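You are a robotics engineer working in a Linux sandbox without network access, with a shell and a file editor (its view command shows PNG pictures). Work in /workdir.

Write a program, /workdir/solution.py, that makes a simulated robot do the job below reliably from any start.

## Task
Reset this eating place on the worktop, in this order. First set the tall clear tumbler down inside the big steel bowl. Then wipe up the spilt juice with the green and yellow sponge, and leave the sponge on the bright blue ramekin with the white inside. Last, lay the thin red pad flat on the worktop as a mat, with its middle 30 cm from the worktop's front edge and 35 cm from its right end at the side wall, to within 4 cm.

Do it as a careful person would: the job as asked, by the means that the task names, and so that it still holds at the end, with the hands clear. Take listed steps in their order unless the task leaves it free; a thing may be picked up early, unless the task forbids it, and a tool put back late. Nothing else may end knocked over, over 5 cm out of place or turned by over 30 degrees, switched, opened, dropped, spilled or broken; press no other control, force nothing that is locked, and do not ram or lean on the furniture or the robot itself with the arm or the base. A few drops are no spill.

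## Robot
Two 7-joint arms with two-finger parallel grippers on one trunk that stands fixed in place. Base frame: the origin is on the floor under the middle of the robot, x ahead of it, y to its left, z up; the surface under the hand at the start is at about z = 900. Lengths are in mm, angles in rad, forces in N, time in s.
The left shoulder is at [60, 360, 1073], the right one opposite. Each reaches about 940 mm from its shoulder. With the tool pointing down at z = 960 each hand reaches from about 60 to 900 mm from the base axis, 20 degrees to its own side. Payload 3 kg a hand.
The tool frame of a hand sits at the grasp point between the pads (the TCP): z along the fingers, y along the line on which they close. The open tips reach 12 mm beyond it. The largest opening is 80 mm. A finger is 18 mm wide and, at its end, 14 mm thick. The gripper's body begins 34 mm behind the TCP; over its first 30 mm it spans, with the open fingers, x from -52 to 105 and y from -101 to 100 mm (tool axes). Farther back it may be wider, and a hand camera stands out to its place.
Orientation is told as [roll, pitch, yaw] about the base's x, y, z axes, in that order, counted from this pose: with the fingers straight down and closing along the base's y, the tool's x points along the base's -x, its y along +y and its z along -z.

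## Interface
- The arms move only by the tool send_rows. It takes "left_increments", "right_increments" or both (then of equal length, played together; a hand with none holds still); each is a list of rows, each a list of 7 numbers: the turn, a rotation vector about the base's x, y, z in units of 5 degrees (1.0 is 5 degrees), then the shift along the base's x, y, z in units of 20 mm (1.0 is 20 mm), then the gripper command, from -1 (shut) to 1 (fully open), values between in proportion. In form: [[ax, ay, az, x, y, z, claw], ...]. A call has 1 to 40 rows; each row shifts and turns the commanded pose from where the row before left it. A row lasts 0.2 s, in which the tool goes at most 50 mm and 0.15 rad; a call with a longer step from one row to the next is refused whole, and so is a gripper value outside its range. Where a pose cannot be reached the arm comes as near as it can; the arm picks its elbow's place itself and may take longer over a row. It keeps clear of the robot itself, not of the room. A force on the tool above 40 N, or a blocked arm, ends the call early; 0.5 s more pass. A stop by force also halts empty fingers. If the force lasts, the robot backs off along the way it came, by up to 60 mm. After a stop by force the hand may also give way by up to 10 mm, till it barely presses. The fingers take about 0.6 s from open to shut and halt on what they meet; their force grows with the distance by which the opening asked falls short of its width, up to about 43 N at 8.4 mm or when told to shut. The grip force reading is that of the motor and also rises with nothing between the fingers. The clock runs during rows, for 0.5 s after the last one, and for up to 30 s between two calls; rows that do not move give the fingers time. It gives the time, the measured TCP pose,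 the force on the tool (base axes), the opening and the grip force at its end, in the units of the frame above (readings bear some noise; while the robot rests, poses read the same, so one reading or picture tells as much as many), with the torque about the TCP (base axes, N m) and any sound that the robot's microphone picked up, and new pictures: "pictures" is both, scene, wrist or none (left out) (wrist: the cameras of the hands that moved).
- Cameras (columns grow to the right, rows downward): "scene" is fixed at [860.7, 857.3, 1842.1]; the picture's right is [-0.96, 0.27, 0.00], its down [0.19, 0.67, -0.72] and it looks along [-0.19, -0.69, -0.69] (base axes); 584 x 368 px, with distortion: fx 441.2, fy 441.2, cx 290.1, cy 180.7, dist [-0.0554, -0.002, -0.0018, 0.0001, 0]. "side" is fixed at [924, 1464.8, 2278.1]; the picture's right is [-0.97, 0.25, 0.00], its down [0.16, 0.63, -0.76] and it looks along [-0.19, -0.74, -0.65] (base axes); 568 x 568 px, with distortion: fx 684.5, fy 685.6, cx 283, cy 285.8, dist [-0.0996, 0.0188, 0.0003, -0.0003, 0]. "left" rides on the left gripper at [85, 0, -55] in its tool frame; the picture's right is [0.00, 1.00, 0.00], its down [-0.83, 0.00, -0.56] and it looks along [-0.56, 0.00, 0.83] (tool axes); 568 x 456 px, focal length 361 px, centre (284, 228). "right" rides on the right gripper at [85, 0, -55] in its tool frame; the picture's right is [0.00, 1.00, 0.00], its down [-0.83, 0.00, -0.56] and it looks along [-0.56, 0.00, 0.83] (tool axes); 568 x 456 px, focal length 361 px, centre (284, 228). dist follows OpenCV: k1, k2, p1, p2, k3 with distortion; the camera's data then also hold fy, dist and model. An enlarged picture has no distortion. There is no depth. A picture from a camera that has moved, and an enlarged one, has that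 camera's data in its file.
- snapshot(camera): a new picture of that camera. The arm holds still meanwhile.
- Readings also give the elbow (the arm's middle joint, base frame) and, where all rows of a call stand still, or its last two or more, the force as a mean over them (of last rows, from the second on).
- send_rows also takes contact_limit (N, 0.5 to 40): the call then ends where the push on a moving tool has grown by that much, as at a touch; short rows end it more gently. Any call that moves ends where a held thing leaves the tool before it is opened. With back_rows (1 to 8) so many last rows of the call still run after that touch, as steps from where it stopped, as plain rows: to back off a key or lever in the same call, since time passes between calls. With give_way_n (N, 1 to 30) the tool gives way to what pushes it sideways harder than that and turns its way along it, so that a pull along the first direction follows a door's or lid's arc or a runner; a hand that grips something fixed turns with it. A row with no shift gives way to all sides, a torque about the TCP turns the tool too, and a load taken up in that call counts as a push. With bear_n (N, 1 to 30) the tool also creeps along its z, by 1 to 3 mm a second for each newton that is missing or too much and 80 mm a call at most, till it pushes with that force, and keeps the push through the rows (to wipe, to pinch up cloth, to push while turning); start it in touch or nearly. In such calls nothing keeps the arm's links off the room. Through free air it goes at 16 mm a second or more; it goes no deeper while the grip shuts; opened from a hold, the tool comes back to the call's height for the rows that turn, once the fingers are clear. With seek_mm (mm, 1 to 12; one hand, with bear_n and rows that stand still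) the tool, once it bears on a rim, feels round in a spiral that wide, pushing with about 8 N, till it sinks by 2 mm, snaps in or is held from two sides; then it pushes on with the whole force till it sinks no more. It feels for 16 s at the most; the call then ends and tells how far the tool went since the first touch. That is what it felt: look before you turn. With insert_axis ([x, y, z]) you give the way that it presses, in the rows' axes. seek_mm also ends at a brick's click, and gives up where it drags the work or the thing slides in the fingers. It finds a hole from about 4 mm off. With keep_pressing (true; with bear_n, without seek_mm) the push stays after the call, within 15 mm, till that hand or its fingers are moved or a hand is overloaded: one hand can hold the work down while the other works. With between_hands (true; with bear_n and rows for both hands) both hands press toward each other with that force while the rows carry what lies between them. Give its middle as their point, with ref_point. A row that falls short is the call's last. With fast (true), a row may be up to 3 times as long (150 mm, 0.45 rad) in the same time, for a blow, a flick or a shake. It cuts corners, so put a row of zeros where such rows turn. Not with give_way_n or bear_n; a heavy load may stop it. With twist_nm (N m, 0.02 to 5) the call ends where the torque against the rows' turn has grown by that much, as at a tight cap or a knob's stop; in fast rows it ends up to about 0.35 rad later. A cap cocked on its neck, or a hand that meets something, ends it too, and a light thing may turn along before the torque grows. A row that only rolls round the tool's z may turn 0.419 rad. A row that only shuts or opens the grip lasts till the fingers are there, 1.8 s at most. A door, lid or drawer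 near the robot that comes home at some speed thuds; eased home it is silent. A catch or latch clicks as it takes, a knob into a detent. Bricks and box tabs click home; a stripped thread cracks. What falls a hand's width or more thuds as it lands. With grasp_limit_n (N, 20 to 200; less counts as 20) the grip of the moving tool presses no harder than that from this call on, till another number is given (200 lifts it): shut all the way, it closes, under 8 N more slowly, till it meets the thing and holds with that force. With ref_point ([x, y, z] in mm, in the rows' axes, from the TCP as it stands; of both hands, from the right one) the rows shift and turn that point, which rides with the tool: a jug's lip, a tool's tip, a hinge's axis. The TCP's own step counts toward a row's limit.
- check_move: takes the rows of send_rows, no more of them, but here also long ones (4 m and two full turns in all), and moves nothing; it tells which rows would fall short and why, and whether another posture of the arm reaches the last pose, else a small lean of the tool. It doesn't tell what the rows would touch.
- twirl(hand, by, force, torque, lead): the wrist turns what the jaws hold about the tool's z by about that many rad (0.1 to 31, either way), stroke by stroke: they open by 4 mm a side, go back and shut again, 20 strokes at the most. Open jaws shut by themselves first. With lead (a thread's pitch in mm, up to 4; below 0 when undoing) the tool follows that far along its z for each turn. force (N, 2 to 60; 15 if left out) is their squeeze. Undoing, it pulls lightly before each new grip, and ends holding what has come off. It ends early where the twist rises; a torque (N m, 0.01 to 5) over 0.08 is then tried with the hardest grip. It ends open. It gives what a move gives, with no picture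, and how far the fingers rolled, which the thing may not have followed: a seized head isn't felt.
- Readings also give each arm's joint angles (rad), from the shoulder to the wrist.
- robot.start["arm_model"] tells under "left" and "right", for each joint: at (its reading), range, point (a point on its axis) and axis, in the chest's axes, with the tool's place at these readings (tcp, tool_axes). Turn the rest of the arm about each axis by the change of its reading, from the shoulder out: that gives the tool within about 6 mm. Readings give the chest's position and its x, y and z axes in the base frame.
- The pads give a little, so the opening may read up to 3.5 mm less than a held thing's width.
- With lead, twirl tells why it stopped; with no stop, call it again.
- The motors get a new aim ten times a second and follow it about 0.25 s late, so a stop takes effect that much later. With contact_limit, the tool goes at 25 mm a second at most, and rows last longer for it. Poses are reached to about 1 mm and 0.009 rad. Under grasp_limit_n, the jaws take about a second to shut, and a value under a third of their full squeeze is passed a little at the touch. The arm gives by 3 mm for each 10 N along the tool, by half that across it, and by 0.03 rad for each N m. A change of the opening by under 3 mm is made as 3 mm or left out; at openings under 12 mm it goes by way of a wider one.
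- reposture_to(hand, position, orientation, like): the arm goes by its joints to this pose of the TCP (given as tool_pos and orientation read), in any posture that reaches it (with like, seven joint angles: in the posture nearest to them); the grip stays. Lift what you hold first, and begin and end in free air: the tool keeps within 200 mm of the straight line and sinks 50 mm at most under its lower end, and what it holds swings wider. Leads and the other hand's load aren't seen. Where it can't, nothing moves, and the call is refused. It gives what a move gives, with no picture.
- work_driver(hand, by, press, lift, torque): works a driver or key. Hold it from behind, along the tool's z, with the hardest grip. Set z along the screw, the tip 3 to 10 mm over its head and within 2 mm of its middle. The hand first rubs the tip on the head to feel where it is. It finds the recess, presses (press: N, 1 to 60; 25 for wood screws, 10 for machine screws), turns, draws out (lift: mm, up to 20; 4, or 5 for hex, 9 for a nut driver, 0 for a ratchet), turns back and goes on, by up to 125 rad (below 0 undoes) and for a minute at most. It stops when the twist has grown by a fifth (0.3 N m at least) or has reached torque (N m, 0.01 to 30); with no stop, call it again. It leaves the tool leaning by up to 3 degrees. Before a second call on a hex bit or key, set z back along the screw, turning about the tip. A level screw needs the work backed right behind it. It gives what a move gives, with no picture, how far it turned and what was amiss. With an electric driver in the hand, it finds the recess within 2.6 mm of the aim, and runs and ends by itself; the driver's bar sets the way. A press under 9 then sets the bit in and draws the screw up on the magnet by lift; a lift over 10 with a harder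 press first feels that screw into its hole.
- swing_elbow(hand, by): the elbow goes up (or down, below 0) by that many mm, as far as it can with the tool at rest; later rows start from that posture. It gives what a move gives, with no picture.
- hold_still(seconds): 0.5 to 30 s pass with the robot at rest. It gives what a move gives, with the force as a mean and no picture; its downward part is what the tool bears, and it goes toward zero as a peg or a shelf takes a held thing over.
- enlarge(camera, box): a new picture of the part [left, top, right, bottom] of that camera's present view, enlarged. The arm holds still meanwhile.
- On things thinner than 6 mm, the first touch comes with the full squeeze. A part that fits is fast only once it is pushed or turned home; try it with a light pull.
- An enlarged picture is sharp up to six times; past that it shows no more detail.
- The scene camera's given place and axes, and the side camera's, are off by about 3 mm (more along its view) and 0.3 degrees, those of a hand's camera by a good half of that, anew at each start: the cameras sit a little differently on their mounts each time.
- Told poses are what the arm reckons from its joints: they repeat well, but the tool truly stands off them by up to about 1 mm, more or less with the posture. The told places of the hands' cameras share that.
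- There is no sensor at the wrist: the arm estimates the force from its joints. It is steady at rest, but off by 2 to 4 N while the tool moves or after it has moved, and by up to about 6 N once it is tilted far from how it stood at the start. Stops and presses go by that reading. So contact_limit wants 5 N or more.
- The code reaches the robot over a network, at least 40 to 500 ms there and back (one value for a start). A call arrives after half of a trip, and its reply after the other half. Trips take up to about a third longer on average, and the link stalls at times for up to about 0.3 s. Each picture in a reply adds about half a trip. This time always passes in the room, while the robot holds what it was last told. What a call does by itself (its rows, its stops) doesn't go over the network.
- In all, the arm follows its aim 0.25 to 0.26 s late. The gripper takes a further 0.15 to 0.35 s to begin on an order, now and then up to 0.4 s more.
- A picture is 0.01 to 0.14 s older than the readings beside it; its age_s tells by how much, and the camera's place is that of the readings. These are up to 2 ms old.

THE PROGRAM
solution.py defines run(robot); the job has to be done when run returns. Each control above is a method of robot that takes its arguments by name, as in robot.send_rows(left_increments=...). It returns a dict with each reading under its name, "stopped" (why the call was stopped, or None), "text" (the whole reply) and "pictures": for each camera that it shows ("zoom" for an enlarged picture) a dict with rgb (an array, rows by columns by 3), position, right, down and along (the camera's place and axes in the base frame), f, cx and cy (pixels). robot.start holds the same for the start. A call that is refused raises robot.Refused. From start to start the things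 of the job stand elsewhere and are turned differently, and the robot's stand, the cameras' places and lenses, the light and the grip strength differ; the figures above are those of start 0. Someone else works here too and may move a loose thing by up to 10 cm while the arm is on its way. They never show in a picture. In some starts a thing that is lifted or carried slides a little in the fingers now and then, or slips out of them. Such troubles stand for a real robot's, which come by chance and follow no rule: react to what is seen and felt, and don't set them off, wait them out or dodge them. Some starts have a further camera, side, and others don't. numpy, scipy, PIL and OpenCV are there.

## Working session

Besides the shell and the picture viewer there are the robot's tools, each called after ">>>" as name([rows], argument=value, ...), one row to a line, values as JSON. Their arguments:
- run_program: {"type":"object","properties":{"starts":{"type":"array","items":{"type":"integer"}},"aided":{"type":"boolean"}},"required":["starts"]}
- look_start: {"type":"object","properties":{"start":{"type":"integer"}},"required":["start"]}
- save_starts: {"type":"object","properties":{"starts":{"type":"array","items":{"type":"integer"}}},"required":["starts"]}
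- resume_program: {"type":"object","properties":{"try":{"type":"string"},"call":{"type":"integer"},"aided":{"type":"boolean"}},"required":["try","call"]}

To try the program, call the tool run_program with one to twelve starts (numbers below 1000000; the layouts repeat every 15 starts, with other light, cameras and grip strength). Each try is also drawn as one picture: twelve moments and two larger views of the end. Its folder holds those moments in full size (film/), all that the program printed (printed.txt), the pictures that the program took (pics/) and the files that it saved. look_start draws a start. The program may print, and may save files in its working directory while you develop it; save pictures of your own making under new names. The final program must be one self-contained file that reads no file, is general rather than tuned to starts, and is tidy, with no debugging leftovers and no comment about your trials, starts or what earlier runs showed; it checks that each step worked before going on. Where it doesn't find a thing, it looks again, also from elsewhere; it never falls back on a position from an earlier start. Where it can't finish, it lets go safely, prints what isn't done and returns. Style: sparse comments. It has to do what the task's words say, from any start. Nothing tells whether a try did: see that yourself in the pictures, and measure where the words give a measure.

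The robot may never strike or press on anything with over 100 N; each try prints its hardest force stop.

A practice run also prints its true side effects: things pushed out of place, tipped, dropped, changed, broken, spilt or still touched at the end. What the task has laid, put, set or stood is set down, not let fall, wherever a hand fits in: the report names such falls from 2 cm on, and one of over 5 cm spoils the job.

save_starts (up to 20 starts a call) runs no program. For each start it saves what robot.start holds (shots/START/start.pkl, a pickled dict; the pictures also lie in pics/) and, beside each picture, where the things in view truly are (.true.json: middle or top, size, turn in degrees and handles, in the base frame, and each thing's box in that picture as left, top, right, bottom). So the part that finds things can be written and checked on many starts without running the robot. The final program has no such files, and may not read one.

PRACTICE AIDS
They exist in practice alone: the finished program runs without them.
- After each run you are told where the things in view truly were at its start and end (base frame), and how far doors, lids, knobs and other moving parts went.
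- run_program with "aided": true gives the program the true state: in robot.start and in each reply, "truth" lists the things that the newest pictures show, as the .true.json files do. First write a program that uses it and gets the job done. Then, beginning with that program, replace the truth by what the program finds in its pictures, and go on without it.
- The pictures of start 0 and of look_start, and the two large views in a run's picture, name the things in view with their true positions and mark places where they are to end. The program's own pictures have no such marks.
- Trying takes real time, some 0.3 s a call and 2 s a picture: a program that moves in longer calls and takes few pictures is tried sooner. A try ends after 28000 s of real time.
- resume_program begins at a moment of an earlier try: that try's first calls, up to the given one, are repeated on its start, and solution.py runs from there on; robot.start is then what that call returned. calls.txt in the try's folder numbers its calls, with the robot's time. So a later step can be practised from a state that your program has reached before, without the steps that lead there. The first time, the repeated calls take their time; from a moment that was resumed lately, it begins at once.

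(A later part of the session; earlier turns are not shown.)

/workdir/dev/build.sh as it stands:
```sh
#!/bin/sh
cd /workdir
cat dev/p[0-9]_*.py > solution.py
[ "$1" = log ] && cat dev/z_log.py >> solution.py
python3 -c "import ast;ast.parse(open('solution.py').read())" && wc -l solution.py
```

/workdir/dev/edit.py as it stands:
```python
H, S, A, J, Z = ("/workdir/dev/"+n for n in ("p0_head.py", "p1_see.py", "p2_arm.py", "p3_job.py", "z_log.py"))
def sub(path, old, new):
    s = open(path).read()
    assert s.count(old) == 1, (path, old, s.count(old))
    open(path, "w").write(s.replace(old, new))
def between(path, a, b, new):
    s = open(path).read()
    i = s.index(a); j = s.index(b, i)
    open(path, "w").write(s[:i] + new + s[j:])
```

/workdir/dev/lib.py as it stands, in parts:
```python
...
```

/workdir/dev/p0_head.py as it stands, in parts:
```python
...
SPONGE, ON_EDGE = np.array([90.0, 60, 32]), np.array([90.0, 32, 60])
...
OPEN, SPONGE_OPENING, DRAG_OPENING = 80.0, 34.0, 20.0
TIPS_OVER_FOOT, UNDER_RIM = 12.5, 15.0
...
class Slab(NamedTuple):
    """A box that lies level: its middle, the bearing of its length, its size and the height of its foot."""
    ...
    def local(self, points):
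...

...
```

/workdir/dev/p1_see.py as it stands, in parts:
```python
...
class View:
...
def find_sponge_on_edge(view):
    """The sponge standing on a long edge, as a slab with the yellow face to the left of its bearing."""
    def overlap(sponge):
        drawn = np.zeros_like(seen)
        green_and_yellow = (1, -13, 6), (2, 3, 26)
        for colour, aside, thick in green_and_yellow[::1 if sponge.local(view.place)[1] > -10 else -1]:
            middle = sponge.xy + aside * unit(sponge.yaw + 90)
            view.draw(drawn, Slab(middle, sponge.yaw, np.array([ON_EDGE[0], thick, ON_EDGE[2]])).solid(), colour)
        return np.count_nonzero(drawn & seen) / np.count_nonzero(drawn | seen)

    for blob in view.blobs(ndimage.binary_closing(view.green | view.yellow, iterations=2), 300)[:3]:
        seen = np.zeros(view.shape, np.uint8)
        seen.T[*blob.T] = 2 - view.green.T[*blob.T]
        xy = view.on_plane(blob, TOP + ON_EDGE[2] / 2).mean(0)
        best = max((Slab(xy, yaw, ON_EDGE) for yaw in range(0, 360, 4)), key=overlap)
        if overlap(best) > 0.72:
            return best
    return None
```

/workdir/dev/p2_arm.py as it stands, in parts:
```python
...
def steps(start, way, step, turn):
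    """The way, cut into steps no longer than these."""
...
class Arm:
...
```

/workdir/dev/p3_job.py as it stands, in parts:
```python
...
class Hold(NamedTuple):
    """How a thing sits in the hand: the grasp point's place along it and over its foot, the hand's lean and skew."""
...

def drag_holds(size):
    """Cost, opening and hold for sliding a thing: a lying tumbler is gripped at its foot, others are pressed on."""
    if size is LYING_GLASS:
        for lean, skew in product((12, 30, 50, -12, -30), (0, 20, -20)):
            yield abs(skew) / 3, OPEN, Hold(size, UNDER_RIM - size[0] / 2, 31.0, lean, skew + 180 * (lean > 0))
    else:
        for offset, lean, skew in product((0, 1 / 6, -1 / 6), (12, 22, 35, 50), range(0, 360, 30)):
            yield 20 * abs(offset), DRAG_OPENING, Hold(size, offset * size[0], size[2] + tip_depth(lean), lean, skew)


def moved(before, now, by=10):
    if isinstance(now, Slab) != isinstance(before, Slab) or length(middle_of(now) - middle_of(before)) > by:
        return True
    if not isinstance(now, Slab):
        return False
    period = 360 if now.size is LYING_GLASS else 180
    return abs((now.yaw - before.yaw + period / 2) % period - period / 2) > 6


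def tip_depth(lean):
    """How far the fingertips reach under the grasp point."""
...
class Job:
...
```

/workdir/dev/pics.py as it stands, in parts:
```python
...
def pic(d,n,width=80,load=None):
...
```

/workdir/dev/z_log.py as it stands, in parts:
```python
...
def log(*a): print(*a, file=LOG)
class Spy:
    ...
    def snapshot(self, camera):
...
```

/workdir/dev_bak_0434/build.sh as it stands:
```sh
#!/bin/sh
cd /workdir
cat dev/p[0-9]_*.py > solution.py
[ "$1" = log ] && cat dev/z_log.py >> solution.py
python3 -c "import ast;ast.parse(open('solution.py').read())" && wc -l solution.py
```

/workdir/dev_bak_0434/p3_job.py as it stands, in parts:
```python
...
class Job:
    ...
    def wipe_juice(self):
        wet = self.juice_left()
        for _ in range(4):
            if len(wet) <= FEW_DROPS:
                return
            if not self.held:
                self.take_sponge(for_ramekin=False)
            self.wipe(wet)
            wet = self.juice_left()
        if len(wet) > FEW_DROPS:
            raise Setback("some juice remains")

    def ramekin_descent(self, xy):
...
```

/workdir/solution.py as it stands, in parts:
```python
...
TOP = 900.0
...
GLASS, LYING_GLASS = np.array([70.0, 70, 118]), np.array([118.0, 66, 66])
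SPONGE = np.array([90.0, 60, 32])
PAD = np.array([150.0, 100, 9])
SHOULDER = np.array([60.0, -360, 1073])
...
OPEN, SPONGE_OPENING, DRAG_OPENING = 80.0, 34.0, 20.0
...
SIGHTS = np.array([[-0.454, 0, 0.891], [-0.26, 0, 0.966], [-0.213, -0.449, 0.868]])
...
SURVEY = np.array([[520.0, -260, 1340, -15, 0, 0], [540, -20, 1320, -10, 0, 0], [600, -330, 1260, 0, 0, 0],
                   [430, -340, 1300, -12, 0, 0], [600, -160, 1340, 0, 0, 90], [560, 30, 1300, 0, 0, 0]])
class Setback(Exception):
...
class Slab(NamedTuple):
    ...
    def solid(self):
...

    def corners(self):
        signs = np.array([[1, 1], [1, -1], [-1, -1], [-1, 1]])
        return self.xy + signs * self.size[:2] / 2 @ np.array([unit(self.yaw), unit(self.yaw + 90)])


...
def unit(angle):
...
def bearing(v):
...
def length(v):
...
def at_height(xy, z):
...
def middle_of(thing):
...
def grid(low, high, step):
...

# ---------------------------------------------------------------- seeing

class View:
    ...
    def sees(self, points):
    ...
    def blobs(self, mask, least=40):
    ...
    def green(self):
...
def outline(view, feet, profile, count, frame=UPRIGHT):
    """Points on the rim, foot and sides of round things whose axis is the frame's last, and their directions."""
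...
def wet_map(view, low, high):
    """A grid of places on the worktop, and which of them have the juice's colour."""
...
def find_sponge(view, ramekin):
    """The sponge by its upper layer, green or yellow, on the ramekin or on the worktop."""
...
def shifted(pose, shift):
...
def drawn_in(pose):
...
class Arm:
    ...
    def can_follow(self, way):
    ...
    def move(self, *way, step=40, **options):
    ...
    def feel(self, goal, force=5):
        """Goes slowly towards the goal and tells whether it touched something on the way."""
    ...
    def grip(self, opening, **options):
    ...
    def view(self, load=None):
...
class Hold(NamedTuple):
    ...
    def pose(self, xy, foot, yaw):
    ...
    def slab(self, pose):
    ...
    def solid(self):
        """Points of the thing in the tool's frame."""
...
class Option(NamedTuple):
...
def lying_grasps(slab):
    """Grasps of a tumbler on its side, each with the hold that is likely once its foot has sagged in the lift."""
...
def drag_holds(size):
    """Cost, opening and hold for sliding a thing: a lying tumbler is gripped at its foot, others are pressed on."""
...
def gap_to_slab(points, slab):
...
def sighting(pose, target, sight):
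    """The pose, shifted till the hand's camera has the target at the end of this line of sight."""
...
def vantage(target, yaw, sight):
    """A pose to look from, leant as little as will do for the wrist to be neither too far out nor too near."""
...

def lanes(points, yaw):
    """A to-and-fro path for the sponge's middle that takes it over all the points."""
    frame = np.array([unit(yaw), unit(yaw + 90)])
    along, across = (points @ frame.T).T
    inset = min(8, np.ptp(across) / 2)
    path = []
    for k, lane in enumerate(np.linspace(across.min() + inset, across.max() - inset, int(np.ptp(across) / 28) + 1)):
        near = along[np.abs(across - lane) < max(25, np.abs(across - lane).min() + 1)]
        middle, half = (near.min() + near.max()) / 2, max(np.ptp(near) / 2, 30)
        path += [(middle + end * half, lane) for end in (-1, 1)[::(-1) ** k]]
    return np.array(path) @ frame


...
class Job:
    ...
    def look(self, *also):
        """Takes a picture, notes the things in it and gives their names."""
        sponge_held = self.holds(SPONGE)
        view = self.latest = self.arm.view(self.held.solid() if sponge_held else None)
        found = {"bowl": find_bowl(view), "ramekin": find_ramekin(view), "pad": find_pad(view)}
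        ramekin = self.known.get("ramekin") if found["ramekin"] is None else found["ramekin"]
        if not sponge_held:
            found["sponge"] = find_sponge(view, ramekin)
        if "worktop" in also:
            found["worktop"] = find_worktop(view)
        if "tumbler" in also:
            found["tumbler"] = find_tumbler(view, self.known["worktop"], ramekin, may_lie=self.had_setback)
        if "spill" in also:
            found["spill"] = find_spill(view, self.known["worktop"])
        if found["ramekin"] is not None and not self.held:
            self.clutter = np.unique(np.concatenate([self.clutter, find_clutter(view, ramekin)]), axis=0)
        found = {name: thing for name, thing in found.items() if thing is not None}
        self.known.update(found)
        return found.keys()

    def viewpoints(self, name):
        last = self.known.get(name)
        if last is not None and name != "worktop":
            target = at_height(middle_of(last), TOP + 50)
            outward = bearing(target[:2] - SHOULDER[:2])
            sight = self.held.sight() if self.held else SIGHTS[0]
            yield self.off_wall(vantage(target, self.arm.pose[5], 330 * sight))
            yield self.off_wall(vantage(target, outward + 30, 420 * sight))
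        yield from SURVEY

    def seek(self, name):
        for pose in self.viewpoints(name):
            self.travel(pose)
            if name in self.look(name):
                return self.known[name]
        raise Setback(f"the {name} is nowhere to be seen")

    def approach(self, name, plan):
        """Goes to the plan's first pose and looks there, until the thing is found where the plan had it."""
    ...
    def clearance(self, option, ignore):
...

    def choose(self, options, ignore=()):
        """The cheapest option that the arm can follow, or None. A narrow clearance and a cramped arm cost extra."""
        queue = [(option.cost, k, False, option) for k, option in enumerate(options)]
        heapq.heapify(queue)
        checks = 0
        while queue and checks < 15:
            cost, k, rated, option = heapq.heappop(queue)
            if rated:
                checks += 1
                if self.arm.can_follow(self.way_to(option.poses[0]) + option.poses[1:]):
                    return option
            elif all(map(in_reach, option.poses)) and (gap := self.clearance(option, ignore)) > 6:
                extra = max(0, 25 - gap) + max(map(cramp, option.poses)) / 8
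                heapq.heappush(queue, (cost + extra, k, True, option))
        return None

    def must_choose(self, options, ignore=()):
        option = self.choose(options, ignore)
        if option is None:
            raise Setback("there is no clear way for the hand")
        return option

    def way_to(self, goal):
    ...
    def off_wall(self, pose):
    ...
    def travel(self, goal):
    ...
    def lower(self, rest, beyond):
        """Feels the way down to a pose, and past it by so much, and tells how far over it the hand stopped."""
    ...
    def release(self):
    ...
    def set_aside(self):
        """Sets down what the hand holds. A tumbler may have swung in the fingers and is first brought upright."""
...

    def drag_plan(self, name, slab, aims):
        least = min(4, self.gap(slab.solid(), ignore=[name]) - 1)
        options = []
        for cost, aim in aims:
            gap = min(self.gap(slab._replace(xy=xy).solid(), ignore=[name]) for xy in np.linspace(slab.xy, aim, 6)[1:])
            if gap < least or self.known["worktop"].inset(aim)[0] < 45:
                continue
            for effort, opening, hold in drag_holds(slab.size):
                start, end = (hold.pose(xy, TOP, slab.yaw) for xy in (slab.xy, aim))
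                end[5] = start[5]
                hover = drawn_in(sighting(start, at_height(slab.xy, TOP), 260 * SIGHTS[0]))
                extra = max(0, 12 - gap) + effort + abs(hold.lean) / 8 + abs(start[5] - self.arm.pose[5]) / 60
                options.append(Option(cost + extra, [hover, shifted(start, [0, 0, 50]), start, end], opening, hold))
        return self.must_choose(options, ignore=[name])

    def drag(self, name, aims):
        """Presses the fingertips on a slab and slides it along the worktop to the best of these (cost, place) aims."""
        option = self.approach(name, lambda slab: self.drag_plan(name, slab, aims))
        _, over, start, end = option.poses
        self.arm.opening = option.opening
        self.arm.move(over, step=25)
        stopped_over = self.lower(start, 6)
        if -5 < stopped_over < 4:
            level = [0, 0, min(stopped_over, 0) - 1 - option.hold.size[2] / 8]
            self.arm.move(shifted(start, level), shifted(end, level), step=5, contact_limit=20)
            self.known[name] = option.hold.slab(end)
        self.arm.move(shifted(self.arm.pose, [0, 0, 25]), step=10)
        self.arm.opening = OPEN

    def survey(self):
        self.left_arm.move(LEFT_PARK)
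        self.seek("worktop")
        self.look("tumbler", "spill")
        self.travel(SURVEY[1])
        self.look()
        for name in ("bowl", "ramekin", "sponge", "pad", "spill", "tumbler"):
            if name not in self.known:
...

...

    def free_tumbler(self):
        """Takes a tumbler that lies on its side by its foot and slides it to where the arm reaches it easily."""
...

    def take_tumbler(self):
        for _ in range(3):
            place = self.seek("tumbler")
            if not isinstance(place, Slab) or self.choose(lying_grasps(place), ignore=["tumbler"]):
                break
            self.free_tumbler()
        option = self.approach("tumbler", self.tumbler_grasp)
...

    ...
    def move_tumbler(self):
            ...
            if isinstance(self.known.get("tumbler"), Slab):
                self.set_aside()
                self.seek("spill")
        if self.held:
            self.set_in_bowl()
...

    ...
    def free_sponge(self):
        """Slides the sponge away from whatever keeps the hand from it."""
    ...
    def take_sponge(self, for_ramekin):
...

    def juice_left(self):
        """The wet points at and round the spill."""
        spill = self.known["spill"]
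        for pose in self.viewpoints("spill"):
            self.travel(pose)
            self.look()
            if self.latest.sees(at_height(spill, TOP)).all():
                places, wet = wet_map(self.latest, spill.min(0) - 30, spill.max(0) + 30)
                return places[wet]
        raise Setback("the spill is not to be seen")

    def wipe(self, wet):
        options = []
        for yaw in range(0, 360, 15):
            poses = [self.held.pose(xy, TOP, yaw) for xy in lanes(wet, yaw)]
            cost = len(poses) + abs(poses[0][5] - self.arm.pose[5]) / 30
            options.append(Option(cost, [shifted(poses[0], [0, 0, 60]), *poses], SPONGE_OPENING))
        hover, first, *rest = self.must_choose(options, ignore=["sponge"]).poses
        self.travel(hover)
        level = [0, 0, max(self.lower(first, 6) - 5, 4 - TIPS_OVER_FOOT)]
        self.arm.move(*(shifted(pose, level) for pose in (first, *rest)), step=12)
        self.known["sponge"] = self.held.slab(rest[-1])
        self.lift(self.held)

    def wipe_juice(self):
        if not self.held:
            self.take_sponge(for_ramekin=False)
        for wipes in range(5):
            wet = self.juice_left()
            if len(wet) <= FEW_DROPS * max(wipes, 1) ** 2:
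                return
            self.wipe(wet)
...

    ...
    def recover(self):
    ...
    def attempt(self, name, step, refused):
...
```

View /tmp/s.png

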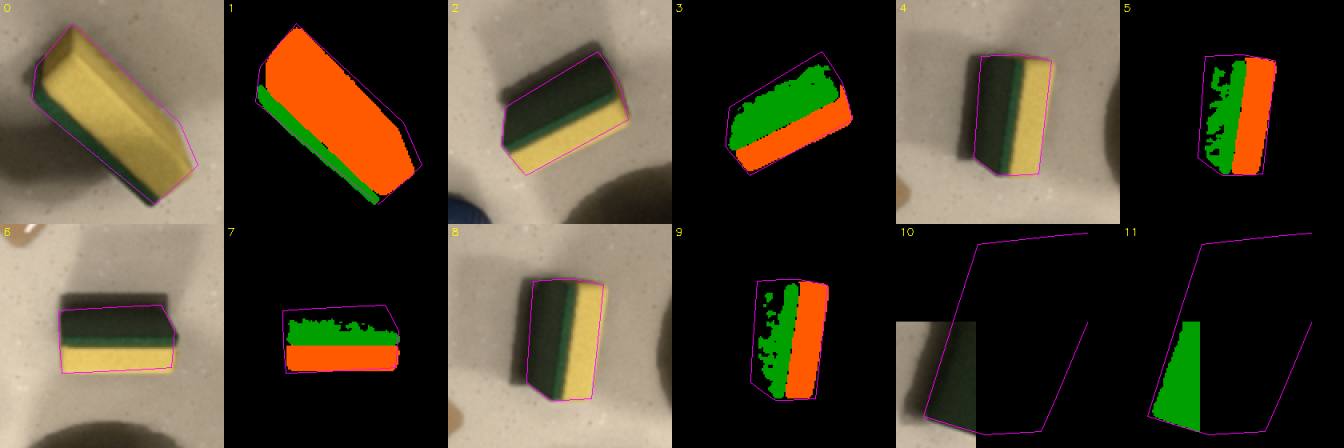

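```bash
cd /workdir/dev && python3 - <<'E'
from edit import *
sub(S,'''    for blob in view.blobs(ndimage.binary_closing(view.green | view.yellow, iterations=2), 300)[:3]:
        seen = np.zeros(view.shape, np.uint8)
        seen.T[*blob.T] = 2 - view.green.T[*blob.T]
''','''    green = (view.warm < -0.1) & (view.cold < 0.02)
    for blob in view.blobs(ndimage.binary_closing(green | view.yellow, iterations=2), 300)[:3]:
        seen, cells = np.zeros(view.shape, np.uint8), (blob[:, 1], blob[:, 0])
        seen[cells] = 2 - green[cells]
''')
E
python3 t_edge.py
python3 - <<'E'
from edit import *
sub(J,'''            found["sponge"] = find_sponge(view, ramekin)
''','''            found["sponge"] = find_sponge(view, ramekin)
        if "sponge" in also and found["sponge"] is None:
            found["sponge"] = find_sponge_on_edge(view)
''')
between(J,'    def viewpoints','    def seek','''    def lookout(self, xy, yaw, distance):
        sight = self.held.sight() if self.held else SIGHTS[0]
        return self.off_wall(vantage(at_height(xy, TOP + 50), yaw, distance * sight))

    def viewpoints(self, name):
        if name in self.known and name != "worktop":
            xy = middle_of(self.known[name])
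            yield self.lookout(xy, self.arm.pose[5], 330)
            yield self.lookout(xy, bearing(xy - SHOULDER[:2]) + 30, 420)
        yield from SURVEY

''')
between(J,'    def choose','    def must_choose','''    def full_cost(self, option, ignore):
        """A narrow clearance and a cramped arm cost extra; what is out of reach or would hit something, infinitely."""
        if not all(map(in_reach, option.poses)) or (gap := self.clearance(option, ignore)) <= 6:
            return np.inf
        return option.cost + max(0, 25 - gap) + max(map(cramp, option.poses)) / 8

    def choose(self, options, ignore=()):
        """The cheapest option that the arm can follow, or None."""
        queue = [(option.cost, k, False, option) for k, option in enumerate(options)]
        heapq.heapify(queue)
        checks = 0
        while queue and checks < 15:
            _, k, rated, option = heapq.heappop(queue)
            if rated:
                checks += 1
                if self.arm.can_follow(self.way_to(option.poses[0]) + option.poses[1:]):
                    return option
            elif (cost := self.full_cost(option, ignore)) < np.inf:
                heapq.heappush(queue, (cost, k, True, option))
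        return None

''')
between(J,'    def drag_plan','    def survey','''    def drag_plan(self, name, slab, aims):
        """A way to slide a slab to one of these aims, each a cost, a place and a turn."""
        least = min(2 if slab.size is LYING_GLASS else 4, self.gap(slab.solid(), ignore=[name]) - 1)
        options = []
        for cost, aim, turn in aims:
            gap = min(self.gap(stage.solid(), ignore=[name]) for stage in slab.stages(aim, turn))
            if gap < least or self.known["worktop"].inset(aim)[0] < 45:
                continue
            # Pressed in its middle, the sponge may roll over instead of sliding.
            behind = (16 if slab.size is SPONGE else 0) * unit(bearing(slab.xy - aim))
            for effort, opening, hold in drag_holds(slab.size):
                start, end = hold.pose(slab.xy + behind, TOP, slab.yaw), hold.pose(aim + behind, TOP, slab.yaw + turn)
                end[5] = start[5] + turn
                hover = drawn_in(sighting(start, at_height(slab.xy, TOP), 260 * SIGHTS[0]))
                extra = max(0, 12 - gap) + effort + abs(hold.lean) / 8 + abs(start[5] - self.arm.pose[5]) / 60
                options.append(Option(cost + extra, [hover, shifted(start, [0, 0, 50]), start, end], opening, hold))
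        return self.must_choose(options, ignore=[name])

    def drag(self, name, aims):
        """Presses the fingertips on a slab and slides it along the worktop to the best of these (cost, place) aims."""
        option = self.approach(name, lambda slab: self.drag_plan(name, slab, [(*aim, 0) for aim in aims]))
        _, over, start, end = option.poses
        self.arm.opening = option.opening
        self.arm.move(over, step=25)
        stopped_over = self.lower(start, 6)
        if -5 < stopped_over < 4:
            level = [0, 0, min(stopped_over, 0) - 1 - option.hold.size[2] / 8]
            self.arm.move(shifted(start, level), shifted(end, level), step=5, contact_limit=20)
            self.known[name] = option.hold.slab(end)
        self.arm.move(shifted(self.arm.pose, [0, 0, 25]), step=10)
        self.arm.opening = OPEN

''')
between(J,'    def free_tumbler','    def take_tumbler','''    def tumbler_slide(self, slab):
        """A way to slide a tumbler on its side, past the juice, to where the hand can take it by the rim."""
        aims, spill = [], at_height(self.known["spill"][::7], TOP)
        for distance, angle, turn in product((60, 120, 180), range(0, 360, 30), (0, 40, -40, 80, -80)):
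            *way, end = slab.stages(slab.xy + distance * unit(angle), turn)
            far = abs(length(end.xy - SHOULDER[:2]) - 620)
            if length(end.xy - SHOULDER[:2]) < max(700, length(slab.xy - SHOULDER[:2])):
                grasp = min(40, *(self.full_cost(option, ["tumbler"]) for option in lying_grasps(end)))
                wet = min(gap_to_slab(spill, stage._replace(foot=TOP - 30)) for stage in (*way, end)) < 15
                aims.append((grasp + far / 12 + distance / 40 + abs(turn) / 20 + 50 * wet, end.xy, turn))
        return self.drag_plan("tumbler", slab, sorted(aims, key=lambda aim: aim[0])[:60])

    def free_tumbler(self):
        """Takes a tumbler that lies on its side by its foot, raises that a little and slides it."""
        option = self.approach("tumbler", self.tumbler_slide)
        _, over, start, end = option.poses
        self.arm.move(over, step=25)
        if self.lower(start, 0) < 8:
            self.arm.grip(0, grasp_limit_n=30)
            self.arm.feel(shifted(self.arm.pose, [0, 0, PAD[2]]), 15)
            self.arm.feel(shifted(end, [0, 0, PAD[2] + 2]), 15)
            self.arm.feel(shifted(self.arm.pose, [0, 0, -PAD[2]]))
            self.known["tumbler"] = option.hold.slab(self.arm.pose)
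        self.release()

''')
sub(J,'''                self.set_aside()
                self.seek("spill")
''','''                self.set_aside()
''')
sub(J,'''        for _ in range(3):
            if self.choose(grasps(self.seek("sponge")), ignore=["sponge"]):
                break
            self.free_sponge()
''','''        for _ in range(4):
            sponge = self.seek("sponge")
            if sponge.size is ON_EDGE:
                yellow_side = 55 * unit(sponge.yaw + 90)
                self.drag("sponge", [(0, sponge.xy + yellow_side), (50, sponge.xy - yellow_side)])
            elif self.choose(grasps(sponge), ignore=["sponge"]):
                break
            else:
                self.free_sponge()
''')
between(J,'    def juice_left','    def shortfallXX' if False else '        hover, first, *rest','''    def juice_left(self):
        """The wet points at and round the spill, from as many views as it takes to see all of it."""
        unseen = spill = self.known["spill"]
        places = grid(spill.min(0) - 30, spill.max(0) + 30, 2.0)
        wet = np.zeros(places.shape[:2], bool)
        for distance in (330, 420, 330, 420, 330):
            self.travel(self.lookout(unseen[length(unseen - unseen.mean(0)).argmin()], self.arm.pose[5], distance))
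            self.look()
            wet |= wet_map(self.latest, places)
            unseen = unseen[~self.latest.sees(at_height(unseen, TOP))]
            if not len(unseen):
                self.known["spill"] = np.concatenate([spill, places[wet]])
                return places[wet]
        raise Setback("the spill is not to be seen")

    def wipe(self, wet):
        options = []
        for inset, yaw in product((0, 16, 32), range(0, 360, 15)):
            poses = [self.held.pose(xy, TOP, yaw) for xy in lanes(wet, yaw, inset)]
            cost = len(poses) + 2 * inset + abs(poses[0][5] - self.arm.pose[5]) / 30
            options.append(Option(cost, [shifted(poses[0], [0, 0, 60]), *poses], SPONGE_OPENING))
''')
between(J,'def lanes','# ------','''def lanes(points, yaw, inset):
    """A to-and-fro path for the sponge's middle that takes it over the points, staying so far inside their outline."""
    frame = np.array([unit(yaw), unit(yaw + 90)])
    along, across = (points @ frame.T).T
    edge = min(8 + inset, np.ptp(across) / 2)
    path = []
    for k, lane in enumerate(np.linspace(across.min() + edge, across.max() - edge, int(np.ptp(across) / 28) + 1)):
        near = along[np.abs(across - lane) < max(25, np.abs(across - lane).min() + 1)]
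        middle, half = (near.min() + near.max()) / 2, max(np.ptp(near) / 2 - 1.5 * inset, 30 - inset / 2)
        path += [(middle + end * half, lane) for end in (-1, 1)[::(-1) ** k]]
    return np.array(path) @ frame


''')
sub(J,'''        if not self.held:
            self.take_sponge(for_ramekin=False)
''','''        if not self.held:
            if self.had_setback:
                self.travel(SURVEY[0])
                self.look("spill")
            self.take_sponge(for_ramekin=False)
''')
sub(H,'''    def corners(self):''','''    def stages(self, aim, turn):
        """The slab at even steps of a slide."""
        return [self._replace(xy=self.xy + part * (aim - self.xy), yaw=self.yaw + part * turn)
                for part in np.linspace(0.2, 1, 5)]

    def corners(self):''')
E
grep -n "class Slab" p?_*.py; cd ..; sh dev/build.sh; awk 'length>120{print FILENAME": "FNR}' solution.py
```

```text
078_right 0.83 (array([ 1.4, -3.5]), 0) flat False 0.1
082_right 0.89 (array([0.7, 3.9]), 0) flat False 0.1
087_right 0.86 (array([1. , 3.3]), 0) flat False 0.1
089_right 0.81 (array([ 0.3, -2.8]), 0) flat False 0.1
094_right 0.27 (array([ 23.4, -20.9]), 20) flat False 0.1
096_right 0.87 (array([1.3, 4.1]), 0) flat False 0.1
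100_right 0.86 (array([-4. ,  3.6]), 0) flat False 0.2
104_right 0.8 (array([ 0.5, -2.8]), 0) flat False 0.1
112_right 0.83 (array([1.5, 2.7]), 0) flat False 0.2
116_right 0.88 (array([0.9, 4. ]), 0) flat False 0.1
120_right 0.86 (array([0.5, 3.4]), 0) flat False 0.1
123_right 0.81 (array([ 0.2, -2.7]), 0) flat False 0.2
267 [(np.float64(0.74), '037_start221', '099_right', False), (np.float64(0.63), '037_start218', '137_right', False), (np.float64(0.63), '037_start216', '147_right', False), (np.float64(0.59), '037_start223', '098_right', False), (np.float64(0.59), '037_start221', '104_right', False), (np.float64(0.58), '037_start222', '005_right', True), (np.float64(0.58), '037_start214', '114_right', False), (np.float64(0.57), '037_start222', '006_right', True)]
p0_head.py:52:class Slab(NamedTuple):
1249 solution.py
```

```bash
cd /workdir/dev && cat > t_cover.py <<'E'
from pics import *
import types
def fake(d):
    names=[os.path.basename(f)[:-4] for f in sorted(glob.glob(f'/workdir/runs/{d}/pics/*_right.png'))]
    job=Job.__new__(Job); job.known={}; job.held=None; job.clutter=np.empty((0,2)); job.had_setback=False
    job.arm=types.SimpleNamespace(pose=SURVEY[0].copy(),can_follow=lambda way:True)
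    for k,n in enumerate(names[1:4]):
        job.arm.view=lambda load=None:pic(d,n)[0]
        job.look(*[("worktop",),("tumbler","spill"),()][k])
    return job
if __name__=='__main__':
    rng=np.random.default_rng(int(sys.argv[1])); res=[]
    for d in sorted(glob.glob('/workdir/runs/037_start*'))[int(sys.argv[1])::2]:
        job=fake(os.path.basename(d)); home=job.known['tumbler']; n=0
        while n<int(sys.argv[2]):
            slab=Slab(home+rng.uniform(50,220)*unit(rng.uniform(0,360)),rng.uniform(0,360),LYING_GLASS)
            if job.gap(slab.solid(),['tumbler'])<4-3*(0) or job.known['worktop'].inset(slab.xy)[0]<60: continue
            n+=1; s0=slab; t=time.time(); k=0; what='none'
            for k in range(3):
                job.known['tumbler']=slab
                if job.choose(lying_grasps(slab),['tumbler']): what=f'ok{k}'; break
                try: o=job.tumbler_slide(slab)
                except Setback: break
                slab=o.hold.slab(o.poses[-1])
            res.append((what,s0,job.known['worktop'].inset(s0.corners())[:,1].min(),length(s0.xy-SHOULDER[:2]),time.time()-t))
            if what=='none': print(os.path.basename(d),k,s0.xy,round(s0.yaw),'wall',round(res[-1][2]),'dist',round(res[-1][3]),round(res[-1][4],1),flush=True)
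    import collections; print(collections.Counter(r[0] for r in res),max(r[4] for r in res))
E
(timeout 550 python3 t_cover.py 0 10 > /tmp/c0.txt 2>&1 &  timeout 550 python3 t_cover.py 1 10 > /tmp/c1.txt 2>&1; wait); cat /tmp/c0.txt /tmp/c1.txt; python3 sheet.py /tmp/s.png 1 0.5 ../runs/037_start221/pics/099_right.png
```

```text
037_start212 0 [ 873.6 -449.2] 196 wall 47 dist 818 5.1
037_start212 0 [1084.7 -256.3] 263 wall 225 dist 1030 6.6
037_start220 0 [925.4 -33. ] 311 wall 449 dist 925 3.6
037_start220 0 [ 910.  -203.1] 279 wall 281 dist 864 4.3
037_start220 0 [ 968.5 -279.3] 269 wall 210 dist 912 4.9
037_start222 0 [ 942.  -177.8] 278 wall 299 dist 901 5.1
037_start222 0 [942.6 -92.8] 142 wall 384 dist 922 5.8
Counter({'ok0': 31, 'ok1': 21, 'none': 7, 'ok2': 1}) 6.6378490924835205
037_start217 0 [ 971.7 -361.6] 238 wall 117 dist 912 5.2
037_start217 0 [1005.  -162.5] 297 wall 316 dist 965 4.8
037_start219 0 [ 883.9 -484.2] 262 wall 51 dist 833 3.7
037_start221 0 [1025.3 -170.8] 264 wall 306 dist 984 5.9
037_start221 0 [ 833.4 -454.1] 188 wall 46 dist 779 5.0
037_start221 0 [ 971.6 -313.7] 273 wall 165 dist 913 4.6
037_start221 0 [1019.4 -331.3] 103 wall 143 dist 960 5.5
037_start223 0 [1070.3 -281. ] 109 wall 191 dist 1013 6.5
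037_start223 0 [ 920.4 -446.1] 227 wall 28 dist 865 4.6
037_start223 0 [ 897.6 -414.5] 218 wall 64 dist 839 4.9
037_start223 0 [ 887.8 -399.3] 90 wall 82 dist 829 3.8
Counter({'ok0': 40, 'none': 11, 'ok1': 7, 'ok2': 2}) 6.491751670837402
```

View /tmp/s.png

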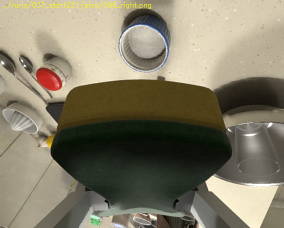

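```bash
cd /workdir/dev && python3 - <<'E'
from edit import *
sub(S,'overlap(best) > 0.72','overlap(best) > 0.75')
between(J,'def drag_holds','def moved','''def drag_holds(slab, aim, turn):
    """Cost, opening, hold and distance behind the middle for sliding a thing.

    A tumbler on its side is gripped at its foot, or raked crosswise. Other things are pressed on;
    the sponge behind its middle, so that it does not roll over.
    """
    size = slab.size
    if size is not LYING_GLASS:
        for offset, lean, skew in product((0, 1 / 6, -1 / 6), (12, 22, 35, 50), range(0, 360, 30)):
            hold = Hold(size, offset * size[0], size[2] + tip_depth(lean), lean, skew)
            yield 20 * abs(offset), DRAG_OPENING, hold, 16 * (size is SPONGE)
        return
    for lean, skew in product((12, 30, 50, -12, -30), (0, 20, -20)):
        yield abs(skew) / 3, OPEN, Hold(size, UNDER_RIM - size[0] / 2, 31.0, lean, skew + 180 * (lean > 0)), 0
    along, across = slab.local(aim)
    if not turn and abs(along) < 0.6 * abs(across):
        for lean, skew in product((22, 35, 50, 62), (0, 25, -25)):
            yield 25 + abs(skew) / 3, DRAG_OPENING, Hold(size, 0, 62.0, lean, skew + 90 * np.sign(across)), 36


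''')
between(J,'            # Pressed in its middle','                end[5] = start','''            for effort, opening, hold, behind in drag_holds(slab, aim, turn):
                back = behind * unit(bearing(slab.xy - aim))
                start, end = hold.pose(slab.xy + back, TOP, slab.yaw), hold.pose(aim + back, TOP, slab.yaw + turn)
''')
sub(J,'''sorted(aims, key=lambda aim: aim[0])[:60])''','aims)')
between(J,'    def free_tumbler','    def take_tumbler','''    def free_tumbler(self):
        """Slides a tumbler that lies on its side; if it is gripped, with its foot raised enough to pass the pad."""
        option = self.approach("tumbler", self.tumbler_slide)
        _, over, start, end = option.poses
        self.arm.opening = option.opening
        self.arm.move(over, step=25)
        if self.lower(start, 0) < 8:
            if option.opening == OPEN:
                self.arm.grip(0, grasp_limit_n=30)
                self.arm.feel(shifted(self.arm.pose, [0, 0, PAD[2]]), 15)
                self.arm.feel(shifted(end, [0, 0, PAD[2] + 2]), 15)
                self.arm.feel(shifted(self.arm.pose, [0, 0, -PAD[2]]))
            else:
                self.arm.feel(end, 15)
            self.known["tumbler"] = option.hold.slab(self.arm.pose)
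        self.release()

''')
E
(timeout 570 python3 t_cover.py 0 10 > /tmp/c0.txt 2>&1 &  timeout 570 python3 t_cover.py 1 10 > /tmp/c1.txt 2>&1; wait); cat /tmp/c0.txt /tmp/c1.txt
```

```text
037_start212 0 [1084.7 -256.3] 263 wall 225 dist 1030 9.0
037_start220 0 [925.4 -33. ] 311 wall 449 dist 925 4.6
037_start220 0 [ 968.5 -279.3] 269 wall 210 dist 912 6.6
037_start222 0 [ 942.  -177.8] 278 wall 299 dist 901 6.1
037_start222 0 [942.6 -92.8] 142 wall 384 dist 922 7.7
Counter({'ok0': 31, 'ok1': 23, 'none': 5, 'ok2': 1}) 8.9841787815094
037_start217 0 [ 971.7 -361.6] 238 wall 117 dist 912 5.9
037_start217 0 [1005.  -162.5] 297 wall 316 dist 965 5.5
037_start221 0 [1025.3 -170.8] 264 wall 306 dist 984 8.1
037_start221 0 [ 971.6 -313.7] 273 wall 165 dist 913 5.4
037_start221 0 [1019.4 -331.3] 103 wall 143 dist 960 6.2
037_start223 0 [1070.3 -281. ] 109 wall 191 dist 1013 8.4
Counter({'ok0': 40, 'ok1': 12, 'none': 6, 'ok2': 2}) 8.370241641998291
```

```bash
cd /workdir && cat > dev/r6.py <<'E'

def run(robot):
    spy = Spy(robot)
    spy.start = dict(robot.start, pictures={**robot.snapshot(camera="right")["pictures"], **robot.snapshot(camera="left")["pictures"]})
    job = Job(spy); was = job.arm.pose[:2] + [20, -20]
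    job.recover(); job.seek("worktop"); job.look("spill"); job.travel(SURVEY[1]); job.look()
    parts = [("tumbler", job.move_tumbler), ("wipe", job.wipe_juice), ("park", job.park_sponge), ("pad", job.lay_pad), ("clear", job.withdraw)]
    if PARTS[0] == 0: job.known["tumbler"] = was
    if "spill" not in job.known: job.seek("spill")
    for k in PARTS:
        name, step = parts[k]
        ok = job.attempt(name, step, robot.Refused); print(name, ok)
        if not ok: break
    log("elbow min y", spy.elbow)
E
cat > dev/mk.sh <<'E'
#!/bin/sh
cd /workdir; sh dev/build.sh log >/dev/null; echo "PARTS = $1" >> solution.py; cat dev/r6.py >> solution.py; [ -n "$2" ] && cat $2 >> solution.py; true
E
sh dev/mk.sh "[1,2,4]"
```

```text
(no output)
```

>>> resume_program(try="039_start5243", call=61, aided=true)

```text
start 5243: the program ran to its end; ended at 273 s after 90 calls; force stops 0; side effects: none; picture: runs/042_start5243/film.png
truly, at the start (base frame, mm): cut glass tumbler middle [811.0, -203.0, 959.0], turned -128.0 degrees; steel mixing bowl middle [530.0, 170.0, 953.0], turned -90.0 degrees; sponge middle [535.0, 6.0, 916.0]; ramekin middle [700.0, 20.0, 923.0], turned -90.0 degrees; scouring pad middle [484.0, -248.0, 905.0], turned 3.0 degrees; right end of the worktop top [965.0, -320.0, 900.0], turned -90.0 degrees; oil bottle cap middle [820.0, 285.0, 1113.0], turned -80.0 degrees; yellow egg separator middle [720.0, 138.0, 944.0], turned -115.0 degrees; oil bottle middle [820.0, 285.0, 1009.0], turned -80.0 degrees; clean floral bowl middle [730.0, 160.0, 928.0], turned -90.0 degrees; salt pot middle [700.0, 285.0, 920.0], turned -90.0 degrees; lemon juice jug middle [715.0, 395.0, 940.0], turned 110.0 degrees; kitchen scale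 tare button middle [884.0, 135.0, 919.0], slid to -0.0 (shut 0.0, open 2.0)
truly, at the end (base frame, mm): cut glass tumbler middle [529.0, 166.0, 962.0], turned -91.0 degrees; steel mixing bowl middle [530.0, 170.0, 953.0], turned -90.0 degrees; sponge middle [703.0, 17.0, 962.0]; ramekin middle [700.0, 20.0, 923.0], turned -90.0 degrees; scouring pad middle [458.0, -233.0, 905.0], turned 22.0 degrees; right end of the worktop top [965.0, -320.0, 900.0], turned -90.0 degrees
truly, parts that move: kitchen scale tare button slides from 0 (shut) to 2 (open) mm: -0 at the start, -0 to -0 on the way, -0 at the end; dial turns from 0 (shut) to 355 (open) degrees: 0 at the start, 0 to 0 on the way, 0 at the end
wipe True
park True
clear True
```

```bash
cd /workdir && grep -v " check \| repo " runs/042_start5243/log.txt | sed -n '1,200p' | grep -v "rows [0-9]* {} .* *$" | cut -c1-200; grep "rows" runs/042_start5243/log.txt | sed -n '8,32p' | cut -c1-150
```

```text
  5 picture v01
      look ('worktop',) ramekin[1.2 0.2] pad[-0.4 -0.5] worktop@[ 400. -544.] 0.9s
  6 picture v02
      look ('spill',) ramekin[ 0.9 -0. ] pad[-0.5 -0.4] spill@[ 622.7 -179.7] 0.9s
  8 picture v03
      look () bowl[-0.3 -1. ] pad[-0.4  0.1] 1.0s
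== wipe
 10 picture v04
      look ('spill',) ramekin[0.  0.2] pad[-0.2 -0.6] spill@[ 623.5 -180. ] 1.1s
 12 picture v05
      look ('sponge',) ramekin[-0.6 -0.2] pad[-0.1 -0.8] sponge[0.9 3.2] 1.0s
      choose 288 (np.float64(3.8), array([535.9,   4.2, 974.5, -11. ,  19.1, -60. ]), 20.0, (np.float64(0.0), np.float64(74.49766559554466), 22, 300), 'gap', np.float64(30.7)) 0.1s
 16 picture v06
      look ('sponge',) ramekin[ 2.3 -0.1] 1.0s
 18 picture v07
      look ('sponge',) ramekin[ 2.3 -0.9] pad[-0.5  0.7] sponge[ 1.1 -3.5] 0.9s
 23 t=153.1 r rows 7 {'contact_limit': 5} [536.3, -57.5, 971.1] [ -0.  22. -60.] F [2.2, 1.0, 5.7] w 20.3 gf 0.1 el [186.1, -296.0, 1368.0] q3 0.007  
      truth moved sponge [535.0, -54.0, 933.0] -> [535.0, -53.0, 930.0] tilt None
 24 t=156.7 r rows 14 {'contact_limit': 20} [535.6, -2.5, 959.9] [ -0.  22. -60.] F [1.5, 0.5, 1.1] w 20.3 gf 0.0 el [202.0, -275.2, 1355.0] q3 0.045  
      truth moved sponge [535.0, -53.0, 930.0] -> [537.0, -42.0, 916.0] tilt None
 28 picture v08
      look ('sponge',) bowl[ 1. -1.] ramekin[ 1.6 -0.7] pad[-0.7  0.7] sponge[ 0.8 -1.6] 0.9s
      choose 120 (np.float64(22.6), array([526. , -46.2, 927.4,  26.9,  13.3, 206.3]), 80.0, (12, np.float64(27.392304845413264), 30, 14), 'gap', np.float64(22.8)) 0.2s
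      choose 120 (np.float64(22.6), array([526. , -46.2, 927.4,  26.9,  13.3, 206.3]), 80.0, (12, np.float64(27.392304845413264), 30, 14), 'gap', np.float64(22.8)) 0.3s
 36 picture v09
      look ('sponge',) sponge[ 0.1 -1.9] 1.0s
 38 t=182.2 r rows 6 {'contact_limit': 5} [525.3, -46.3, 926.9] [  -0.   30. -154.] F [0.7, 2.5, 0.2] w 80.0 gf 0.1 el [172.0, -277.9, 1368.9] q3 -0.297  
 40 still F [1.8, 1.2, 1.0] M [-0.19, 0.08, -0.14] w 36.3 gf 8.1
      truth moved sponge [537.0, -42.0, 917.0] -> [537.0, -42.0, 943.0] tilt None
 42 still F [0.7, 2.4, -1.8] M [-0.28, 0.08, -0.21] w 35.9 gf 7.8
      truth moved sponge [537.0, -42.0, 943.0] -> [545.0, -66.0, 1133.0] tilt None
      truth moved sponge [545.0, -66.0, 1133.0] -> [606.0, -282.0, 1156.0] tilt None
      truth moved sponge [606.0, -282.0, 1156.0] -> [620.0, -330.0, 1162.0] tilt None
 47 picture v10
      look ()  0.7s
      juice 1681 [ 620.3 -179.9]
      choose 72 (np.float64(7.1), array([ 557.2, -161.9,  927.4,   25.7,  -15.5,  149. ]), 34.0, None, 'gap', np.float64(7.5)) 0.2s
      truth moved sponge [620.0, -330.0, 1162.0] -> [666.0, -222.0, 1136.0] tilt None
      truth moved sponge [666.0, -222.0, 1136.0] -> [679.0, -192.0, 972.0] tilt None
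      truth moved sponge [679.0, -192.0, 972.0] -> [679.0, -192.0, 934.0] tilt None
 52 t=207.7 r rows 7 {'contact_limit': 5} [669.5, -184.5, 929.4] [  0.  30. 149.] F [0.4, 1.9, 0.8] w 36.3 gf 8.2 el [235.0, -302.0, 1342.9] q3 -0.016 stopped in row 7 (right hand): the force on the t
      truth moved sponge [679.0, -192.0, 934.0] -> [679.0, -192.0, 917.0] tilt None
      truth moved sponge [679.0, -192.0, 917.0] -> [619.0, -132.0, 917.0] tilt None
      truth moved sponge [619.0, -132.0, 917.0] -> [624.0, -181.0, 916.0] tilt None
      truth moved sponge [624.0, -181.0, 916.0] -> [620.0, -222.0, 916.0] tilt None
      truth moved sponge [620.0, -222.0, 916.0] -> [566.0, -170.0, 916.0] tilt None
      truth moved scouring pad [484.0, -248.0, 905.0] -> [459.0, -233.0, 905.0] tilt 0
 57 still F [3.4, -1.4, 4.5] M [-0.18, 0.13, -0.07] w 35.5 gf 8.8
      truth moved sponge [566.0, -170.0, 916.0] -> [565.0, -168.0, 936.0] tilt None
 59 still F [0.5, 1.5, -2.4] M [-0.21, -0.04, -0.18] w 35.1 gf 7.6
      truth moved sponge [565.0, -168.0, 936.0] -> [561.0, -190.0, 1134.0] tilt None
      truth moved sponge [561.0, -190.0, 1134.0] -> [536.0, -303.0, 1162.0] tilt None
 63 picture v11
      look ()  0.7s
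      juice 0 
== park
      truth moved sponge [536.0, -303.0, 1162.0] -> [598.0, -147.0, 1161.0] tilt None
      truth moved sponge [598.0, -147.0, 1161.0] -> [615.0, -103.0, 1161.0] tilt None
 66 picture v12
      look ('ramekin',) ramekin[-2.7  0.3] pad[-3.3 -0.3] 1.0s
      choose 174 (np.float64(11.8), array([689.6,  12.6, 973.4,  24.9,  16.8, 214. ]), 80.0, None, 'gap', np.float64(6.6)) 0.2s
      choose 612 (np.float64(11.8), array([689.6,  12.6, 973.4,  24.9,  16.8, 214. ]), 80.0, None, 'gap', np.float64(6.6)) 0.3s
      truth moved sponge [615.0, -103.0, 1161.0] -> [647.0, -115.0, 1146.0] tilt None
      truth moved sponge [647.0, -115.0, 1146.0] -> [681.0, -127.0, 1104.0] tilt None
      truth moved sponge [681.0, -127.0, 1104.0] -> [683.0, -126.0, 1055.0] tilt None
 72 picture v13
      look ('ramekin',) ramekin[-0.7 -1.5] 0.8s
      truth moved sponge [683.0, -127.0, 1055.0] -> [703.0, 17.0, 993.0] tilt None
      truth moved sponge [703.0, 17.0, 993.0] -> [703.0, 17.0, 981.0] tilt None
 75 t=250.7 r rows 10 {'contact_limit': 5} [691.9, 11.1, 973.3] [   0.   30. -146.] F [1.0, 2.2, 0.9] w 35.5 gf 7.8 el [254.9, -260.1, 1314.9] q3 0.094 stopped in row 9 (right hand): the force on the 
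      truth moved sponge [703.0, 17.0, 981.0] -> [703.0, 17.0, 961.0] tilt None
 76 picture v14l
      confirm ramekin None 0.0
      confirm ramekin [325.9 444.2] 0.31
 83 picture v15
      look ('sponge',) bowl[-5.7 -2.3] sponge[-1.3 -1.7] 0.8s
== clear
elbow min y -381.9
 14 t=137.3 r rows 9 {} [539.3, -155.6, 1226.2] [  2.  17. -35.] F [0.5, -0.3, -0.3] w 80.0 gf 0.0 el [130.0, -338.0, 1390.9] q3 -0.007  
 15 t=139.4 r rows 7 {} [554.4, -82.1, 1076.2] [  0.  22. -60.] F [2.1, 1.0, 1.1] w 80.0 gf 0.0 el [160.2, -319.1, 1381.0] q3 0.049  
 17 t=143.4 r rows 9 {} [487.6, -7.9, 1189.3] [  0.   0. -42.] F [0.2, 1.3, -1.4] w 80.0 gf 0.0 el [114.9, -311.8, 1391.0] q3 0.199  
 19 t=147.4 r rows 9 {} [553.7, -81.7, 1110.4] [  0.  22. -60.] F [0.6, 0.5, 0.1] w 80.0 gf 0.0 el [152.1, -322.1, 1384.1] q3 0.056  
 20 t=148.4 r rows 1 {} [553.0, -82.0, 1076.5] [ -0.  22. -60.] F [1.9, 0.4, 0.8] w 80.0 gf 0.0 el [160.1, -319.0, 1381.2] q3 0.059  
 21 t=149.8 r rows 3 {} [536.8, -57.2, 1024.5] [  0.  22. -60.] F [2.3, 0.6, 0.4] w 48.4 gf 0.1 el [167.0, -310.0, 1377.1] q3 0.093  
 22 t=151.0 r rows 2 {} [535.9, -57.3, 995.9] [  0.  22. -60.] F [0.9, 0.6, 1.7] w 20.3 gf 0.1 el [177.0, -305.0, 1373.0] q3 0.096  
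 23 t=153.1 r rows 7 {'contact_limit': 5} [536.3, -57.5, 971.1] [ -0.  22. -60.] F [2.2, 1.0, 5.7] w 20.3 gf 0.1 el [186.1, -296.0, 1368.0] q3 0.007  
 24 t=156.7 r rows 14 {'contact_limit': 20} [535.6, -2.5, 959.9] [ -0.  22. -60.] F [1.5, 0.5, 1.1] w 20.3 gf 0.0 el [202.0, -275.2, 1355.0] q3 0.045 
 25 t=158.1 r rows 3 {} [535.9, -2.3, 985.7] [  0.  22. -60.] F [1.1, 0.6, -0.9] w 20.3 gf 0.2 el [193.0, -281.0, 1361.0] q3 0.042  
 26 t=160.7 r rows 9 {} [502.4, 23.7, 1173.4] [  2.   7. -45.] F [0.3, 0.9, -1.2] w 80.0 gf 0.1 el [138.9, -298.9, 1384.0] q3 0.099  
 27 t=162.1 r rows 3 {} [484.6, 38.0, 1189.9] [  0.   0. -38.] F [1.7, 1.4, -1.4] w 80.0 gf 0.0 el [134.2, -293.0, 1384.0] q3 0.136  
 31 t=167.1 r rows 9 {} [492.1, 22.7, 1181.0] [ 2. -6.  6.] F [-0.5, 2.0, 0.2] w 80.0 gf 0.1 el [117.0, -308.0, 1390.0] q3 0.138  
 32 t=169.7 r rows 9 {} [501.9, 3.0, 1170.9] [ -7. -10.  63.] F [0.5, 2.3, 0.0] w 80.0 gf 0.1 el [98.1, -323.8, 1395.0] q3 0.108  
 33 t=172.3 r rows 9 {} [511.9, -16.2, 1160.5] [-20.   1. 118.] F [0.3, 2.6, -1.0] w 80.0 gf 0.1 el [82.9, -340.1, 1398.2] q3 0.042  
 34 t=174.9 r rows 9 {} [520.6, -35.6, 1151.1] [-14.  22. 172.] F [0.7, 1.2, 0.3] w 80.0 gf 0.1 el [73.9, -354.9, 1399.1] q3 -0.056  
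 35 t=177.5 r rows 9 {} [526.3, -46.2, 1006.9] [  -0.   30. -154.] F [0.1, 1.3, 0.1] w 80.0 gf 0.0 el [126.1, -319.1, 1389.9] q3 -0.126  
 37 t=180.2 r rows 3 {} [525.5, -46.9, 949.8] [   0.   30. -153.] F [0.2, 0.9, -0.5] w 80.0 gf 0.0 el [159.9, -295.0, 1376.9] q3 -0.185  
 38 t=182.2 r rows 6 {'contact_limit': 5} [525.3, -46.3, 926.9] [  -0.   30. -154.] F [0.7, 2.5, 0.2] w 80.0 gf 0.1 el [172.0, -277.9, 1368.9] q3 -0.2
 39 t=185.0 r rows 1 {} [525.7, -46.1, 928.5] [  -0.   30. -154.] F [1.4, 1.5, 1.5] w 36.3 gf 7.7 el [172.1, -280.0, 1369.0] q3 -0.267 stopped in row 
 41 t=187.8 r rows 4 {} [525.4, -46.5, 958.0] [  -0.   30. -154.] F [0.8, 2.4, -1.9] w 35.9 gf 7.4 el [154.0, -298.1, 1379.9] q3 -0.157  
 43 t=191.8 r rows 9 {} [533.7, -69.9, 1148.7] [  -1.   28. -156.] F [0.7, 2.2, -1.0] w 35.9 gf 7.3 el [69.1, -365.9, 1399.1] q3 -0.131  
 44 t=194.4 r rows 9 {} [600.3, -281.8, 1175.4] [  -2.    5. -174.] F [-0.1, 0.8, -0.7] w 35.9 gf 7.3 el [111.1, -364.9, 1395.9] q3 -0.374  
 46 t=197.4 r rows 3 {} [616.6, -329.1, 1181.9] [  -0.    0. -177.] F [0.3, 1.2, -0.5] w 35.9 gf 7.3 el [137.0, -356.1, 1390.1] q3 -0.117  
 49 t=201.7 r rows 9 {} [657.1, -215.4, 1152.2] [  3.  23. 157.] F [1.3, 1.5, -0.3] w 35.9 gf 7.8 el [143.8, -333.0, 1387.9] q3 0.024  
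```

```bash
cd /workdir && python3 - <<'E'
import sys; sys.path.insert(0,'dev')
from edit import *
sub(J,'cost = len(poses) + 2 * inset + abs','cost = len(poses) + inset ** 2 / 32 + abs')
E
cat > /tmp/x.py <<'E'

def run(robot):
    spy = Spy(robot)
    spy.start = dict(robot.start, pictures={**robot.snapshot(camera="right")["pictures"], **robot.snapshot(camera="left")["pictures"]})
    job = Job(spy); here = job.arm.pose.copy()
    job.recover(); job.seek("worktop"); job.look("spill"); job.travel(SURVEY[1]); job.look(); job.travel(here)
    move = Arm.move
    def slow(self, *way, step=40, **options):
        if options.get("contact_limit") != 20: return move(self, *way, step=step, **options)
        for pose in steps(self.pose, way, 12, 8): move(self, pose, step=step, **options)
    Arm.move = slow
    for k in range(2):
        job.free_sponge(); s = job.seek("sponge"); print(s)
        job.drag("sponge", [(0, np.array([535., 6]))]); s = job.seek("sponge"); print(s)
E
sh dev/mk.sh "[1]" /tmp/x.py
```

```text
(no output)
```

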